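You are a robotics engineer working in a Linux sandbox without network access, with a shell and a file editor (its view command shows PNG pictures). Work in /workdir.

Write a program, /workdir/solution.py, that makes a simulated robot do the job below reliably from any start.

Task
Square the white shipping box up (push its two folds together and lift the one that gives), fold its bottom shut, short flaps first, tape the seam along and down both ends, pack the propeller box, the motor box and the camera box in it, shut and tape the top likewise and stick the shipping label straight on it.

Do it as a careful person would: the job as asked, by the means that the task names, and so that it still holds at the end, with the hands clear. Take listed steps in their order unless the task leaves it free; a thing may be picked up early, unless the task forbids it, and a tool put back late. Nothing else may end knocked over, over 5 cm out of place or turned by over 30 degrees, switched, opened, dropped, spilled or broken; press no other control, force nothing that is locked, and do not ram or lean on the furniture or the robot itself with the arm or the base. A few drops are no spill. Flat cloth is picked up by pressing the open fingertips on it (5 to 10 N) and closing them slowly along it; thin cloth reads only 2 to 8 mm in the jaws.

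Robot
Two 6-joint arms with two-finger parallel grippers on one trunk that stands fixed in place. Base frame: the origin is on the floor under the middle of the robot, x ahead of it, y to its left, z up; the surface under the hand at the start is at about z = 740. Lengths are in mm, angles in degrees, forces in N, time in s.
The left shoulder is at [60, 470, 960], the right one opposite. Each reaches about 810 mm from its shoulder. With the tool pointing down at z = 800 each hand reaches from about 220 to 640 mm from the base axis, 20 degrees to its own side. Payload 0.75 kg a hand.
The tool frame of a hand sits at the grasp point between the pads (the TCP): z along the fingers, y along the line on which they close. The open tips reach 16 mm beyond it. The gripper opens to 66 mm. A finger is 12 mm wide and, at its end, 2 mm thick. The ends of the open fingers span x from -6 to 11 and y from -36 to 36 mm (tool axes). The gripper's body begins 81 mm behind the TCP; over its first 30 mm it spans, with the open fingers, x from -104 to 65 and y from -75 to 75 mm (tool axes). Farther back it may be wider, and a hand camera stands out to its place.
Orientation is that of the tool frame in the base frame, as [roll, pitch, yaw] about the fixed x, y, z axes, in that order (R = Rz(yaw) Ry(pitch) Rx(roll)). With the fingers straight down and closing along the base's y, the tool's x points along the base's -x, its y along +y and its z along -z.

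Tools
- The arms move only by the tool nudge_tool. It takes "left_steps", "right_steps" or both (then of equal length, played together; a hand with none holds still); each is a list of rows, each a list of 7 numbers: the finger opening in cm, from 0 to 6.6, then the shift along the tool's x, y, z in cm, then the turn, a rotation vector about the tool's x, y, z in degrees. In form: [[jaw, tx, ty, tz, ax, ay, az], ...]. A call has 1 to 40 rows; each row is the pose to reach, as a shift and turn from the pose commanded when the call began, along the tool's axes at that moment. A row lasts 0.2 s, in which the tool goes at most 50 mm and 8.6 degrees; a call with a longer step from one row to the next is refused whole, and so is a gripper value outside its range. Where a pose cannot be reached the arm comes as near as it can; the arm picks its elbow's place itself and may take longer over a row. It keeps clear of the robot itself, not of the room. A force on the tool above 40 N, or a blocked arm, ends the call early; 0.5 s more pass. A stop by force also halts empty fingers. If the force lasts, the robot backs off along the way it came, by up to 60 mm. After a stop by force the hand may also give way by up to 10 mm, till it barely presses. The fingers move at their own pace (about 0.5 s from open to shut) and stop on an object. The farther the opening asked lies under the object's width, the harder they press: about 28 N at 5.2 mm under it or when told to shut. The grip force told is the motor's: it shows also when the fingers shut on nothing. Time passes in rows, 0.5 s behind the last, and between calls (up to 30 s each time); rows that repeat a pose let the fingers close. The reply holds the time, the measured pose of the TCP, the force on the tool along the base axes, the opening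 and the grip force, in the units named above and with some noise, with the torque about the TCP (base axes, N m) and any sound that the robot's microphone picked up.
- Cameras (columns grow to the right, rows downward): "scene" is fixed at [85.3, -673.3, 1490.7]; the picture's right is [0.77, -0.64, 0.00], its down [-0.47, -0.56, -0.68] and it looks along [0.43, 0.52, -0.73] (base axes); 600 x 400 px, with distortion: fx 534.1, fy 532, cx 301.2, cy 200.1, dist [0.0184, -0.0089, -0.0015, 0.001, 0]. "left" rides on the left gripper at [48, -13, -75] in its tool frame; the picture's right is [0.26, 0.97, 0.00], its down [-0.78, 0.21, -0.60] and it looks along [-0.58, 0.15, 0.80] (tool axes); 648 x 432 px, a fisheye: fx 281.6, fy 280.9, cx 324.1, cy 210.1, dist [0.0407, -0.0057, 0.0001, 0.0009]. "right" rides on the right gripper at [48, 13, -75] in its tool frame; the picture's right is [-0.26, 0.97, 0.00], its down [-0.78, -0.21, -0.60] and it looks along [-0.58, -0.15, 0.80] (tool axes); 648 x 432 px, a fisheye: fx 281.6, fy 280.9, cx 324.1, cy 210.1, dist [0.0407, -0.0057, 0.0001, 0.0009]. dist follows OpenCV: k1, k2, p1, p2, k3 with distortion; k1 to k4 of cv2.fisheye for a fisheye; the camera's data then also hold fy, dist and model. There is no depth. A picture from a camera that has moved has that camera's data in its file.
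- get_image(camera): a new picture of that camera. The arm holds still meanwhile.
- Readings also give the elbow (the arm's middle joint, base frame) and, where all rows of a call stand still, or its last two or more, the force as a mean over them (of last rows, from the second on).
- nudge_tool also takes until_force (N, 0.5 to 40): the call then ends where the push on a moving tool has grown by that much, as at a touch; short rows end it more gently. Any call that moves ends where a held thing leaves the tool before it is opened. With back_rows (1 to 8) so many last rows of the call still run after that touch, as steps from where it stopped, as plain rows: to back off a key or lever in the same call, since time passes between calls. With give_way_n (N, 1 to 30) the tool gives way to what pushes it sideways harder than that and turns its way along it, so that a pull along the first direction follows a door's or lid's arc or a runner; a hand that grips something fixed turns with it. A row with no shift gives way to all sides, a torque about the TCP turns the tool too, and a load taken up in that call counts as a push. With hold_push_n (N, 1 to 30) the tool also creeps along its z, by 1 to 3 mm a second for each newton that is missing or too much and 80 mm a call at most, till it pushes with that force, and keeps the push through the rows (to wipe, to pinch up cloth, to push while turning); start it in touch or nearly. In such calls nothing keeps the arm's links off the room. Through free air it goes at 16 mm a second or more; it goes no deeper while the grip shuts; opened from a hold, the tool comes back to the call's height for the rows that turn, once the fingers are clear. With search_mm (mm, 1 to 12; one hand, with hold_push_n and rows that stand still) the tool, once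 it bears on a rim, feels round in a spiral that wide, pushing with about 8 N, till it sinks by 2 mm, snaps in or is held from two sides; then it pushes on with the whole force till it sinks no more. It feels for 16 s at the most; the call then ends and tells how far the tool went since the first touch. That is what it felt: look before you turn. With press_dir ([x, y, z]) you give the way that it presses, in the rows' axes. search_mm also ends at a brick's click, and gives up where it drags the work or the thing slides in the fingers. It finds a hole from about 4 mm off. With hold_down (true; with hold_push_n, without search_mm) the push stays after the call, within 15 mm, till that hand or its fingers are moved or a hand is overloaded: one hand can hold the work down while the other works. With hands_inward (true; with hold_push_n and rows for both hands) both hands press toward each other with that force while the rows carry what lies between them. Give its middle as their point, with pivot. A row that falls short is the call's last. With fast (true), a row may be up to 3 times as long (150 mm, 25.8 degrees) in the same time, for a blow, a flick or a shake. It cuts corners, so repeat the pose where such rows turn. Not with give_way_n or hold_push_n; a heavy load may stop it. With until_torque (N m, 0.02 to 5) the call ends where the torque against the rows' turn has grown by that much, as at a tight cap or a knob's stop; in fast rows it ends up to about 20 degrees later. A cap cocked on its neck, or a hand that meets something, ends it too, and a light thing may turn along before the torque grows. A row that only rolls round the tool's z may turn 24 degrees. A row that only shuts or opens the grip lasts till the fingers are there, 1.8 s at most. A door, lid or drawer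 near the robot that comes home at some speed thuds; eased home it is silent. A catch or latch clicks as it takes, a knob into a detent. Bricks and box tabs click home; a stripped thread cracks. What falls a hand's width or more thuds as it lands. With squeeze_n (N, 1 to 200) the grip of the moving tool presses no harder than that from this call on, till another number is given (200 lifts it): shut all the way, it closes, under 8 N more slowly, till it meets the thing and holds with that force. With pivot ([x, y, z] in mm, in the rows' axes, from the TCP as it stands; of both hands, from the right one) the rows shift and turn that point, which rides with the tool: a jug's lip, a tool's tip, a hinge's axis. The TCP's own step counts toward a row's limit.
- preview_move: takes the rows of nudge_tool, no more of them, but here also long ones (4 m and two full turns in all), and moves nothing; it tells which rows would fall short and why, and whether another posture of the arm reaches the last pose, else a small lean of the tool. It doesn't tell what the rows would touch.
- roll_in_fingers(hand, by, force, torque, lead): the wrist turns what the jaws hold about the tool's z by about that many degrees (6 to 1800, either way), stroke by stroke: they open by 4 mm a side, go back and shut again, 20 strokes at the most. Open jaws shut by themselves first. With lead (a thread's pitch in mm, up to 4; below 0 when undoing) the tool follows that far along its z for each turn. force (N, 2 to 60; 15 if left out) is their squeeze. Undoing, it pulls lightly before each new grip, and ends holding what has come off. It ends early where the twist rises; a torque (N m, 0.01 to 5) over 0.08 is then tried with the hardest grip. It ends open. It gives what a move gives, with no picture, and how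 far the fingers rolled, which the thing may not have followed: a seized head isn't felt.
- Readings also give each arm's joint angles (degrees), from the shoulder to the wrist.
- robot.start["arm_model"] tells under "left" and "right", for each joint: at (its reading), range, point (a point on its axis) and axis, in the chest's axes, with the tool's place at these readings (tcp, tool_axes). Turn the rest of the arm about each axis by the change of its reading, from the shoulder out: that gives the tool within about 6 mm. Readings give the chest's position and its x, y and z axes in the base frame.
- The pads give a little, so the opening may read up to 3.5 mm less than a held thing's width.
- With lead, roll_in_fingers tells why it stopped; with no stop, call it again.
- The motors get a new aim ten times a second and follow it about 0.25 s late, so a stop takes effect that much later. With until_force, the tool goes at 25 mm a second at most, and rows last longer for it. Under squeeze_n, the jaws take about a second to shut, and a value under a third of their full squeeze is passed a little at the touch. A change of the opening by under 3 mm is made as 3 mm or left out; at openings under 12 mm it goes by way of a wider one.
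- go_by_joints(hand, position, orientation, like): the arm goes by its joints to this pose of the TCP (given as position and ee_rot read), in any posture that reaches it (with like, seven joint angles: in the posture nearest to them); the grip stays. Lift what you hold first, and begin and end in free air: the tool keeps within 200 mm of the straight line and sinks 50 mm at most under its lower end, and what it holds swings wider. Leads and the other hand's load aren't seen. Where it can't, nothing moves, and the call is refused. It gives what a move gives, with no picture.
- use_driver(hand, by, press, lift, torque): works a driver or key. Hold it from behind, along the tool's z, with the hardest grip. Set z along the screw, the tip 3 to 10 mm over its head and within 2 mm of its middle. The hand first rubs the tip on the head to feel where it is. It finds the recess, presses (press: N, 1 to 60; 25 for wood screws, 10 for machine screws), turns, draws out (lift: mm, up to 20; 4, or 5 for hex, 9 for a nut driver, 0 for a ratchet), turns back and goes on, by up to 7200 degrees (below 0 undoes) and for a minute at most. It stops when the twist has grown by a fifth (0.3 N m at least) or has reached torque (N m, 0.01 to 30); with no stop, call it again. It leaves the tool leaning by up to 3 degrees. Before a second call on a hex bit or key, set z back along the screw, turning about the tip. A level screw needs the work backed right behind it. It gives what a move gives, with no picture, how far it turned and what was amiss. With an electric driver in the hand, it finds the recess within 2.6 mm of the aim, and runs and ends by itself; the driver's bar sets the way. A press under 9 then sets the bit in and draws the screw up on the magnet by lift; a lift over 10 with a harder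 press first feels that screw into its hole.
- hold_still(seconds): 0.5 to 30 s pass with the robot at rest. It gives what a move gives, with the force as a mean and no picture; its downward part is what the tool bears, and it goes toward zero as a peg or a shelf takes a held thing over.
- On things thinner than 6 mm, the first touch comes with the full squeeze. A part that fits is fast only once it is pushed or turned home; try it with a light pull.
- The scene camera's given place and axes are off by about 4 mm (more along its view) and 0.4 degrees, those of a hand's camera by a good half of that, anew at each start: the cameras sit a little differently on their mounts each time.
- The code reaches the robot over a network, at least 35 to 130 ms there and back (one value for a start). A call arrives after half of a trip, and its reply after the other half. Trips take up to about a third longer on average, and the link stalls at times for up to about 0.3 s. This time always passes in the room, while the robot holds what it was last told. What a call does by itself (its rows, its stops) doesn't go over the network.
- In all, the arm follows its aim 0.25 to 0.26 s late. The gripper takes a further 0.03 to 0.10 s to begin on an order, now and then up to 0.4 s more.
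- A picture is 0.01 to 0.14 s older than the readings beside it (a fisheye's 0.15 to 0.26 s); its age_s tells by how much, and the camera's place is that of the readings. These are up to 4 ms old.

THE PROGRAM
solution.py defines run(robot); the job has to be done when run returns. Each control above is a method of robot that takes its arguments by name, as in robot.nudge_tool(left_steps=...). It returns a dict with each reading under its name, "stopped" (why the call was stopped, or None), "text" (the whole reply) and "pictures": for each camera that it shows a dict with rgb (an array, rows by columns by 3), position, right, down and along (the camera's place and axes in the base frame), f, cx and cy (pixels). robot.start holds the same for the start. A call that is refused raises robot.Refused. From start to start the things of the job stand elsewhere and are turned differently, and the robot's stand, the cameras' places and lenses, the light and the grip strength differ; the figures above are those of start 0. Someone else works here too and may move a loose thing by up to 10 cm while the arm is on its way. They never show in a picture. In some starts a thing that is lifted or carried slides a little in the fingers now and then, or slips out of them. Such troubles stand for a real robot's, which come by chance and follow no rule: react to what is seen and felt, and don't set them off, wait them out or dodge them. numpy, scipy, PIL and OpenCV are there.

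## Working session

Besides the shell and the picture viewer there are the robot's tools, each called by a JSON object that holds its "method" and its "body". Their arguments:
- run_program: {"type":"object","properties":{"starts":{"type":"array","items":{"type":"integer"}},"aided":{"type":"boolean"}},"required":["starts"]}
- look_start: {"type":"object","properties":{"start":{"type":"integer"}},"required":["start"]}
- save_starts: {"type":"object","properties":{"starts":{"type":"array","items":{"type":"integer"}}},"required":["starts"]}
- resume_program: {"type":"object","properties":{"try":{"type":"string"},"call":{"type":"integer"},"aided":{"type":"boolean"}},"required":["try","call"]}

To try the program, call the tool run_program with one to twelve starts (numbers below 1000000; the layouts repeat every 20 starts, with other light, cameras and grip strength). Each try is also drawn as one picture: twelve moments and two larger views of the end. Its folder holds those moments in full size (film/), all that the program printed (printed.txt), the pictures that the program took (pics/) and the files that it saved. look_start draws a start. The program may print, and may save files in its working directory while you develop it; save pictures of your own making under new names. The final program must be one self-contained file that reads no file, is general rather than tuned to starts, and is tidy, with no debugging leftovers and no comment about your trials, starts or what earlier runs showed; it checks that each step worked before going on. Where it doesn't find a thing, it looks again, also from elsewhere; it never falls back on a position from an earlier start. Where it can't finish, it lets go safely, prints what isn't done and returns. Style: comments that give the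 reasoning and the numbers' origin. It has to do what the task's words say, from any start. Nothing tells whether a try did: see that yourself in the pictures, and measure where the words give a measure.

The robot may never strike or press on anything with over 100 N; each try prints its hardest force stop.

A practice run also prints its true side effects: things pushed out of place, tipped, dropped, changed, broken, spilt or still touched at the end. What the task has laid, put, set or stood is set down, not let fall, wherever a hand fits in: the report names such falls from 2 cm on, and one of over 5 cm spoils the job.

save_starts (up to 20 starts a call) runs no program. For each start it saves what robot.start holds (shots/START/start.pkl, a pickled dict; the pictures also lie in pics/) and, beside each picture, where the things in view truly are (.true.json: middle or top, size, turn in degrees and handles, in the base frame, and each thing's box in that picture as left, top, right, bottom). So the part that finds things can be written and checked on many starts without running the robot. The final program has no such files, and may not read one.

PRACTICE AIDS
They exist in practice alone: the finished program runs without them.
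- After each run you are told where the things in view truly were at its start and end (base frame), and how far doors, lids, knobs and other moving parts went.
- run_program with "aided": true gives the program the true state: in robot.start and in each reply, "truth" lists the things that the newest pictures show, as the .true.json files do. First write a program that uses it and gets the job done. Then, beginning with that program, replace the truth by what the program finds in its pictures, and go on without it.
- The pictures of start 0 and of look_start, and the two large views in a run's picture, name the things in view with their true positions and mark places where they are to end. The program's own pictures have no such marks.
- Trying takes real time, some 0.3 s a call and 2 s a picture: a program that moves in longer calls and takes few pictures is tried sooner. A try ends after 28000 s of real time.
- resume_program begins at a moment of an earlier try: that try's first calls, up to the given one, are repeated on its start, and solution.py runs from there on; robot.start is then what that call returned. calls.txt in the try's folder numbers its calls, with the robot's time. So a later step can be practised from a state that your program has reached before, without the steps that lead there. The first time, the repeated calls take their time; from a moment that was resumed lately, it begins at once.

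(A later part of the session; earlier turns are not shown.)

{"method": "run_program", "body": {"starts": [106,107,108,109,110,111], "aided": true}}

```text
start 106: the program ran to its end; ended at 1368 s after 779 calls; force stops 0; side effects: none; picture: runs/165_start106/film.png
truly, at the start (base frame, mm): white shipping box middle [333.0, -180.0, 742.0], turned -90.0 degrees; propeller box middle [343.0, 55.0, 755.0], turned -88.0 degrees; white shipping box inside top [288.0, -180.0, 818.0], turned -90.0 degrees; motor box middle [505.0, -34.0, 760.0], turned -49.0 degrees; camera box middle [242.0, 68.0, 757.0], turned -156.0 degrees; shipping label middle [465.0, 85.0, 815.0], turned -90.0 degrees; label feeder middle [491.0, 85.0, 777.0], turned -90.0 degrees; white shipping box back top flap middle [422.0, -330.0, 751.0], turned to 0.0 degrees (shut 90.0, open 0.0); white shipping box back wall middle [333.0, -330.0, 751.0], turned to 178.0 degrees (shut 90.0, open 0.0); white shipping box front top flap middle [422.0, -180.0, 742.0], turned to 0.0 degrees (shut 90.0, open 0.0); white shipping box left top flap middle [418.0, -145.0, 748.0], turned to 0.0 degrees (shut 90.0, open 0.0); white shipping box left wall middle [333.0, -145.0, 748.0], turned to 2.0 degrees (shut 90.0, open 0.0); white shipping box back bottom flap middle [244.0, -330.0, 751.0], turned to 0.0 degrees (shut 90.0, open 0.0); white shipping box front bottom flap middle [244.0, -180.0, 742.0], turned to 0.0 degrees (shut 90.0, open 0.0); white shipping box left bottom flap middle [248.0, -145.0, 748.0], turned to 0.0 degrees (shut 90.0, open 0.0); leaflet middle [724.0, -245.0, 873.0], turned -90.0 degrees
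truly, at the end (base frame, mm): white shipping box middle [351.0, -145.0, 793.0], turned 136.0 degrees; shipping label middle [429.0, -67.0, 845.0], turned -133.0 degrees; nose camera middle [232.0, 480.0, 750.0], turned -90.0 degrees; green clip-in battery middle [330.0, 447.0, 754.0], turned -90.0 degrees; blue tape gun middle [373.0, -565.0, 769.0], turned 11.0 degrees; purple flight controller middle [230.0, 550.0, 745.0], turned -90.0 degrees; top plate middle [333.0, 540.0, 747.0], turned -90.0 degrees; red trainer propeller middle [481.0, 500.0, 750.0], turned 0.0 degrees; speed controller deck middle [275.0, 660.0, 752.0], turned -90.0 degrees; white shipping box front top flap middle [377.0, -117.0, 843.0], turned to 90.1 degrees (shut 90.0, open 0.0); white shipping box left top flap middle [456.0, -140.0, 839.0], turned to 89.9 degrees (shut 90.0, open 0.0)
truly, parts that move: white shipping box back top flap turns from 90 (shut) to 0 (open) degrees: 0 at the start, -63.8 to 90.3 on the way, 90.2 at the end; white shipping box back wall turns from 90 (shut) to 0 (open) degrees: 178 at the start, 48.9 to 178 on the way, 90.8 at the end; white shipping box front top flap turns from 90 (shut) to 0 (open) degrees: 0 at the start, -66.4 to 90.3 on the way, 90.1 at the end; white shipping box left top flap turns from 90 (shut) to 0 (open) degrees: 0 at the start, -0.5 to 144.9 on the way, 89.9 at the end; white shipping box left wall turns from 90 (shut) to 0 (open) degrees: 2 at the start, 2 to 131.1 on the way, 89.2 at the end; white shipping box back bottom flap turns from 90 (shut) to 0 (open) degrees: 0 at the start, -1.6 to 90.3 on the way, 90 at the end; white shipping box front bottom flap turns from 90 (shut) to 0 (open) degrees: 0 at the start, -1.5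 to 90.3 on the way, 90 at the end; white shipping box left bottom flap turns from 90 (shut) to 0 (open) degrees: 0 at the start, -1 to 152.6 on the way, 89.7 at the end
The box is packed, taped and labelled.

start 107: the program ran to its end; ended at 1475 s after 824 calls; force stops 0; side effects: none; picture: runs/165_start107/film.png
truly, at the start (base frame, mm): white shipping box middle [454.0, -161.0, 742.0], turned -95.0 degrees; propeller box middle [427.0, 211.0, 755.0], turned 77.0 degrees; white shipping box inside top [410.0, -158.0, 818.0], turned -95.0 degrees; motor box middle [344.0, 76.0, 760.0], turned 71.0 degrees; camera box middle [475.0, 31.0, 757.0], turned 91.0 degrees; shipping label middle [573.0, 65.0, 815.0], turned -77.0 degrees; white shipping box left bottom flap middle [373.0, -120.0, 748.0], turned to 0.0 degrees (shut 90.0, open 0.0); white shipping box front bottom flap middle [366.0, -154.0, 742.0], turned to 0.0 degrees (shut 90.0, open 0.0); white shipping box left wall middle [457.0, -126.0, 748.0], turned to 2.0 degrees (shut 90.0, open 0.0); white shipping box back bottom flap middle [354.0, -304.0, 751.0], turned to 0.0 degrees (shut 90.0, open 0.0); white shipping box back wall middle [442.0, -311.0, 751.0], turned to 178.0 degrees (shut 90.0, open 0.0); white shipping box left top flap middle [542.0, -133.0, 748.0], turned to 0.0 degrees (shut 90.0, open 0.0); white shipping box front top flap middle [543.0, -168.0, 742.0], turned to 0.0 degrees (shut 90.0, open 0.0); white shipping box back top flap middle [531.0, -318.0, 751.0], turned to 0.0 degrees (shut 90.0, open 0.0); label feeder middle [599.0, 71.0, 777.0], turned -77.0 degrees
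truly, at the end (base frame, mm): white shipping box middle [334.0, -165.0, 793.0], turned 137.0 degrees; shipping label middle [409.0, -84.0, 845.0], turned -132.0 degrees; nose camera middle [331.0, 480.0, 750.0], turned -90.0 degrees; green clip-in battery middle [430.0, 447.0, 754.0], turned -90.0 degrees; purple flight controller middle [330.0, 550.0, 745.0], turned -90.0 degrees; top plate middle [433.0, 540.0, 747.0], turned -90.0 degrees; white shipping box front top flap middle [360.0, -137.0, 843.0], turned to 90.2 degrees (shut 90.0, open 0.0); white shipping box left top flap middle [437.0, -157.0, 839.0], turned to 90.5 degrees (shut 90.0, open 0.0); speed controller deck middle [375.0, 660.0, 752.0], turned -90.0 degrees
truly, parts that move: white shipping box left bottom flap turns from 90 (shut) to 0 (open) degrees: 0 at the start, -0.5 to 153 on the way, 89.7 at the end; white shipping box front bottom flap turns from 90 (shut) to 0 (open) degrees: 0 at the start, -1.5 to 90.3 on the way, 90 at the end; white shipping box left wall turns from 90 (shut) to 0 (open) degrees: 2 at the start, 2 to 130.4 on the way, 87.4 at the end; white shipping box back bottom flap turns from 90 (shut) to 0 (open) degrees: 0 at the start, -1.6 to 90.4 on the way, 90 at the end; white shipping box back wall turns from 90 (shut) to 0 (open) degrees: 178 at the start, 49.6 to 178 on the way, 92.5 at the end; white shipping box left top flap turns from 90 (shut) to 0 (open) degrees: 0 at the start, -0.1 to 152.3 on the way, 90.5 at the end; white shipping box front top flap turns from 90 (shut) to 0 (open) degrees: 0 at the start, -67.3 to 90.4 on the way, 90.2 at the end; white shipping box back top flap turns from 90 (shut) to 0 (open) degrees: 0 at the start, -62.7 to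 90.3 on the way, 90.2 at the end
The box is packed, taped and labelled.

start 108: the program ran to its end; ended at 1313 s after 756 calls; force stops 0; side effects: none; picture: runs/165_start108/film.png
truly, at the start (base frame, mm): propeller box middle [348.0, 80.0, 755.0], turned 86.0 degrees; white shipping box inside top [457.0, -102.0, 818.0], turned -122.0 degrees; motor box middle [265.0, -60.0, 760.0], turned -88.0 degrees; camera box middle [428.0, 229.0, 757.0], turned 127.0 degrees; shipping label middle [558.0, 184.0, 815.0], turned -55.0 degrees; white shipping box back wall middle [415.0, -253.0, 751.0], turned to 178.0 degrees (shut 90.0, open 0.0); white shipping box back bottom flap middle [340.0, -205.0, 751.0], turned to 0.0 degrees (shut 90.0, open 0.0); white shipping box right wall middle [396.0, -283.0, 744.0], turned to 2.0 degrees (shut 90.0, open 0.0); white shipping box back top flap middle [490.0, -300.0, 751.0], turned to 0.0 degrees (shut 90.0, open 0.0); white shipping box right top flap middle [468.0, -328.0, 744.0], turned to -0.0 degrees (shut 90.0, open 0.0); white shipping box front bottom flap middle [420.0, -79.0, 742.0], turned to 0.0 degrees (shut 90.0, open 0.0); white shipping box left wall middle [514.0, -97.0, 748.0], turned to 2.0 degrees (shut 90.0, open 0.0); white shipping box left bottom flap middle [442.0, -51.0, 748.0], turned to 0.0 degrees (shut 90.0, open 0.0); white shipping box front top flap middle [570.0, -174.0, 742.0], turned to 0.0 degrees (shut 90.0, open 0.0); white shipping box left top flap middle [585.0, -142.0, 748.0], turned to 0.0 degrees (shut 90.0, open 0.0); blue tape gun middle [417.0, -511.0, 769.0], turned 21.0 degrees
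truly, at the end (base frame, mm): white shipping box middle [340.0, -165.0, 793.0], turned 138.0 degrees; shipping label middle [410.0, -84.0, 845.0], turned -132.0 degrees; blue tape gun middle [422.0, -508.0, 769.0], turned 22.0 degrees; nose camera middle [282.0, 580.0, 750.0], turned -90.0 degrees; green clip-in battery middle [380.0, 547.0, 754.0], turned -90.0 degrees; white shipping box front top flap middle [365.0, -137.0, 843.0], turned to 90.2 degrees (shut 90.0, open 0.0); purple flight controller middle [280.0, 650.0, 745.0], turned -90.0 degrees; white shipping box left top flap middle [443.0, -157.0, 838.0], turned to 91.4 degrees (shut 90.0, open 0.0); top plate middle [383.0, 640.0, 747.0], turned -90.0 degrees
truly, parts that move: white shipping box back wall turns from 90 (shut) to 0 (open) degrees: 178 at the start, 48.7 to 178 on the way, 92.5 at the end; white shipping box back bottom flap turns from 90 (shut) to 0 (open) degrees: 0 at the start, -1.5 to 90.4 on the way, 90 at the end; white shipping box right wall turns from 90 (shut) to 0 (open) degrees: 2 at the start, 2 to 131.3 on the way, 87.5 at the end; white shipping box back top flap turns from 90 (shut) to 0 (open) degrees: 0 at the start, -64.4 to 90.4 on the way, 90.2 at the end; white shipping box right top flap turns from 90 (shut) to 0 (open) degrees: -0 at the start, -0.9 to 153.4 on the way, 90.8 at the end; white shipping box front bottom flap turns from 90 (shut) to 0 (open) degrees: 0 at the start, -1.1 to 90.3 on the way, 90 at the end; white shipping box left wall turns from 90 (shut) to 0 (open) degrees: 2 at the start, 2 to 131.3 on the way, 87.5 at the end; white shipping box left bottom flap turns from 90 (shut) to 0 (open) degrees: 0 at the start, -1 to 151.1 on the way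, 89.7 at the end
The box is packed, taped and labelled.

start 109: the program ran to its end; ended at 1303 s after 796 calls; force stops 0; side effects: none; picture: runs/165_start109/film.png
truly, at the start (base frame, mm): white shipping box middle [366.0, -142.0, 742.0], turned -84.0 degrees; propeller box middle [367.0, 82.0, 755.0], turned 20.0 degrees; white shipping box inside top [321.0, -147.0, 818.0], turned -84.0 degrees; motor box middle [561.0, 10.0, 760.0], turned -155.0 degrees; camera box middle [345.0, 231.0, 757.0], turned 178.0 degrees; shipping label middle [559.0, 162.0, 815.0], turned -102.0 degrees; white shipping box back wall middle [382.0, -291.0, 751.0], turned to 178.0 degrees (shut 90.0, open 0.0); white shipping box back bottom flap middle [293.0, -301.0, 751.0], turned to 0.0 degrees (shut 90.0, open 0.0); white shipping box left wall middle [362.0, -107.0, 748.0], turned to 2.0 degrees (shut 90.0, open 0.0); white shipping box front bottom flap middle [277.0, -152.0, 742.0], turned to 0.0 degrees (shut 90.0, open 0.0); white shipping box back top flap middle [470.0, -282.0, 751.0], turned to 0.0 degrees (shut 90.0, open 0.0); white shipping box left bottom flap middle [278.0, -116.0, 748.0], turned to 0.0 degrees (shut 90.0, open 0.0); white shipping box front top flap middle [454.0, -133.0, 742.0], turned to 0.0 degrees (shut 90.0, open 0.0); white shipping box left top flap middle [446.0, -98.0, 748.0], turned to 0.0 degrees (shut 90.0, open 0.0); blue tape gun middle [430.0, -511.0, 769.0], turned 12.0 degrees; label feeder middle [584.0, 156.0, 777.0], turned -102.0 degrees
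truly, at the end (base frame, mm): white shipping box middle [351.0, -149.0, 793.0], turned 135.0 degrees; shipping label middle [428.0, -74.0, 845.0], turned -135.0 degrees; nose camera middle [282.0, 530.0, 750.0], turned -90.0 degrees; green clip-in battery middle [380.0, 497.0, 754.0], turned -90.0 degrees; blue tape gun middle [428.0, -507.0, 769.0], turned 11.0 degrees; purple flight controller middle [280.0, 600.0, 745.0], turned -90.0 degrees; top plate middle [383.0, 590.0, 747.0], turned -90.0 degrees; white shipping box front top flap middle [378.0, -122.0, 843.0], turned to 90.1 degrees (shut 90.0, open 0.0); white shipping box left top flap middle [457.0, -145.0, 839.0], turned to 89.9 degrees (shut 90.0, open 0.0); red trainer propeller middle [531.0, 550.0, 750.0], turned 0.0 degrees
truly, parts that move: white shipping box back wall turns from 90 (shut) to 0 (open) degrees: 178 at the start, 49.7 to 178 on the way, 90.7 at the end; white shipping box back bottom flap turns from 90 (shut) to 0 (open) degrees: 0 at the start, -2.5 to 90.3 on the way, 90 at the end; white shipping box left wall turns from 90 (shut) to 0 (open) degrees: 2 at the start, 2 to 130.3 on the way, 89.3 at the end; white shipping box front bottom flap turns from 90 (shut) to 0 (open) degrees: 0 at the start, -1.5 to 90.3 on the way, 89.9 at the end; white shipping box back top flap turns from 90 (shut) to 0 (open) degrees: 0 at the start, -64 to 90.3 on the way, 90.2 at the end; white shipping box left bottom flap turns from 90 (shut) to 0 (open) degrees: 0 at the start, -0.4 to 153 on the way, 89.7 at the end; white shipping box front top flap turns from 90 (shut) to 0 (open) degrees: 0 at the start, -67.5 to 90.3 on the way, 90.1 at the end; white shipping box left top flap turns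 from 90 (shut) to 0 (open) degrees: 0 at the start, 0 to 144.9 on the way, 89.9 at the end
The box is packed, taped and labelled.

start 110: the program ran to its end; ended at 1349 s after 763 calls; force stops 1, the hardest at 40 N; side effects: none; picture: runs/165_start110/film.png
truly, at the start (base frame, mm): white shipping box middle [383.0, -180.0, 742.0], turned -90.0 degrees; propeller box middle [393.0, 55.0, 755.0], turned -88.0 degrees; white shipping box inside top [338.0, -180.0, 818.0], turned -90.0 degrees; motor box middle [300.0, 5.0, 760.0], turned -86.0 degrees; camera box middle [284.0, 125.0, 757.0], turned -41.0 degrees; shipping label middle [515.0, 85.0, 815.0], turned -90.0 degrees; label feeder middle [541.0, 85.0, 777.0], turned -90.0 degrees; white shipping box left wall middle [383.0, -145.0, 748.0], turned to 2.0 degrees (shut 90.0, open 0.0); white shipping box left bottom flap middle [298.0, -145.0, 748.0], turned to 0.0 degrees (shut 90.0, open 0.0); white shipping box front bottom flap middle [294.0, -180.0, 742.0], turned to 0.0 degrees (shut 90.0, open 0.0); white shipping box back wall middle [383.0, -330.0, 751.0], turned to 178.0 degrees (shut 90.0, open 0.0); white shipping box back bottom flap middle [294.0, -330.0, 751.0], turned to 0.0 degrees (shut 90.0, open 0.0); white shipping box left top flap middle [468.0, -145.0, 748.0], turned to 0.0 degrees (shut 90.0, open 0.0); white shipping box front top flap middle [472.0, -180.0, 742.0], turned to 0.0 degrees (shut 90.0, open 0.0); white shipping box back top flap middle [472.0, -330.0, 751.0], turned to 0.0 degrees (shut 90.0, open 0.0)
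truly, at the end (base frame, mm): white shipping box middle [351.0, -142.0, 792.0], turned 136.0 degrees; shipping label middle [429.0, -63.0, 845.0], turned -132.0 degrees; nose camera middle [281.0, 480.0, 750.0], turned -90.0 degrees; green clip-in battery middle [380.0, 447.0, 754.0], turned -90.0 degrees; purple flight controller middle [280.0, 550.0, 745.0], turned -90.0 degrees; blue tape gun middle [428.0, -562.0, 769.0], turned 11.0 degrees; top plate middle [383.0, 540.0, 747.0], turned -90.0 degrees; speed controller deck middle [325.0, 660.0, 752.0], turned -90.0 degrees; red trainer propeller middle [531.0, 500.0, 750.0], turned 0.0 degrees; white shipping box front top flap middle [377.0, -115.0, 843.0], turned to 90.2 degrees (shut 90.0, open 0.0); white shipping box left top flap middle [456.0, -139.0, 839.0], turned to 89.9 degrees (shut 90.0, open 0.0)
truly, parts that move: white shipping box left wall turns from 90 (shut) to 0 (open) degrees: 2 at the start, 2 to 131 on the way, 89.2 at the end; white shipping box left bottom flap turns from 90 (shut) to 0 (open) degrees: 0 at the start, -0.9 to 155.5 on the way, 89.7 at the end; white shipping box front bottom flap turns from 90 (shut) to 0 (open) degrees: 0 at the start, -1.5 to 90.5 on the way, 90.1 at the end; white shipping box back wall turns from 90 (shut) to 0 (open) degrees: 178 at the start, 49 to 178 on the way, 90.8 at the end; white shipping box back bottom flap turns from 90 (shut) to 0 (open) degrees: 0 at the start, -1.6 to 90.5 on the way, 90 at the end; white shipping box left top flap turns from 90 (shut) to 0 (open) degrees: 0 at the start, 0 to 144.9 on the way, 89.9 at the end; white shipping box front top flap turns from 90 (shut) to 0 (open) degrees: 0 at the start, -64.7 to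 90.3 on the way, 90.2 at the end; white shipping box back top flap turns from 90 (shut) to 0 (open) degrees: 0 at the start, -65.3 to 90.3 on the way, 90.2 at the end
The box is packed, taped and labelled.

start 111: the program ran to its end; ended at 1363 s after 793 calls; force stops 0; side effects: none; picture: runs/165_start111/film.png
truly, at the start (base frame, mm): white shipping box middle [384.0, -74.0, 742.0], turned -92.0 degrees; propeller box middle [470.0, 111.0, 755.0], turned -1.0 degrees; white shipping box inside top [340.0, -72.0, 818.0], turned -92.0 degrees; motor box middle [461.0, 289.0, 760.0], turned -112.0 degrees; camera box middle [367.0, 239.0, 757.0], turned 75.0 degrees; shipping label middle [556.0, 244.0, 815.0], turned -102.0 degrees; white shipping box left wall middle [386.0, -38.0, 748.0], turned to 2.0 degrees (shut 90.0, open 0.0); white shipping box left bottom flap middle [301.0, -35.0, 748.0], turned to 0.0 degrees (shut 90.0, open 0.0); white shipping box front bottom flap middle [296.0, -70.0, 742.0], turned to 0.0 degrees (shut 90.0, open 0.0); white shipping box left top flap middle [471.0, -42.0, 748.0], turned to 0.0 degrees (shut 90.0, open 0.0); white shipping box front top flap middle [473.0, -77.0, 742.0], turned to 0.0 degrees (shut 90.0, open 0.0); white shipping box back wall middle [378.0, -223.0, 751.0], turned to 178.0 degrees (shut 90.0, open 0.0); white shipping box back bottom flap middle [289.0, -220.0, 751.0], turned to 0.0 degrees (shut 90.0, open 0.0); white shipping box back top flap middle [467.0, -227.0, 751.0], turned to 0.0 degrees (shut 90.0, open 0.0); label feeder middle [582.0, 239.0, 777.0], turned -102.0 degrees
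truly, at the end (base frame, mm): white shipping box middle [338.0, -163.0, 793.0], turned 139.0 degrees; shipping label middle [413.0, -83.0, 845.0], turned -131.0 degrees; nose camera middle [332.0, 580.0, 750.0], turned -90.0 degrees; green clip-in battery middle [430.0, 547.0, 754.0], turned -90.0 degrees; white shipping box front top flap middle [364.0, -134.0, 843.0], turned to 90.2 degrees (shut 90.0, open 0.0); white shipping box left top flap middle [441.0, -153.0, 839.0], turned to 90.0 degrees (shut 90.0, open 0.0); purple flight controller middle [330.0, 650.0, 745.0], turned -90.0 degrees; blue tape gun middle [550.0, -449.0, 769.0], turned 3.0 degrees
truly, parts that move: white shipping box left wall turns from 90 (shut) to 0 (open) degrees: 2 at the start, 2 to 130.5 on the way, 87.4 at the end; white shipping box left bottom flap turns from 90 (shut) to 0 (open) degrees: 0 at the start, -0.2 to 152.3 on the way, 89.7 at the end; white shipping box front bottom flap turns from 90 (shut) to 0 (open) degrees: 0 at the start, -0.3 to 90.5 on the way, 90 at the end; white shipping box left top flap turns from 90 (shut) to 0 (open) degrees: 0 at the start, 0 to 151.8 on the way, 90 at the end; white shipping box front top flap turns from 90 (shut) to 0 (open) degrees: 0 at the start, -66.9 to 90.3 on the way, 90.2 at the end; white shipping box back wall turns from 90 (shut) to 0 (open) degrees: 178 at the start, 49.5 to 178 on the way, 92.6 at the end; white shipping box back bottom flap turns from 90 (shut) to 0 (open) degrees: 0 at the start, -1 to 90.5 on the way, 90 at the end; white shipping box back top flap turns from 90 (shut) to 0 (open) degrees: 0 at the start, -63.6 to 90.3 on the way, 90.2 at the end
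While trying to pack the camera box: the camera box seems to have been moved.
The box is packed, taped and labelled.
```

```bash
cd /workdir && ls && wc -l final/*.py && cat b.sh r.sh && ls runs | tail -20
```

```text
__pycache__
b.sh
final
final_bak10
final_bak13
final_bak14
final_bak15
final_bak16
final_bak17
final_bak18
final_bak19
final_bak20
final_bak21
out.txt
pics
r.sh
runs
shots
solution.py
src
start0
tools
v
   197 final/1geo.py
   201 final/2bot.py
   290 final/3plan.py
   312 final/4see.py
   316 final/5things.py
   542 final/6acts.py
   196 final/7look.py
   165 final/8plan.py
   306 final/9job.py
  2525 total
#!/bin/bash
cd /workdir; cat "$@" > solution.py; python3 -m py_compile solution.py && echo built $(wc -l < solution.py)
#!/bin/bash
# r.sh [run call [stop_at]]: dev build
cd /workdir; : > /tmp/r.py
[ -n "$1" ] && [ "$1" != - ] && echo "RESUME = ('$(basename $(ls -d runs/$1*|head -1))', $2)" >> /tmp/r.py
[ -n "$3" ] && echo "STOP_AT = \"$3\"" >> /tmp/r.py
./b.sh final/*.py src/dev.py /tmp/r.py $EXTRA
156_start44
157_start44
158_start44
159_start44
160_start44
161_start0
162_start44
163_start100
163_start101
163_start102
163_start103
163_start104
163_start105
164_start105
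165_start106
165_start107
165_start108
165_start109
165_start110
165_start111
```

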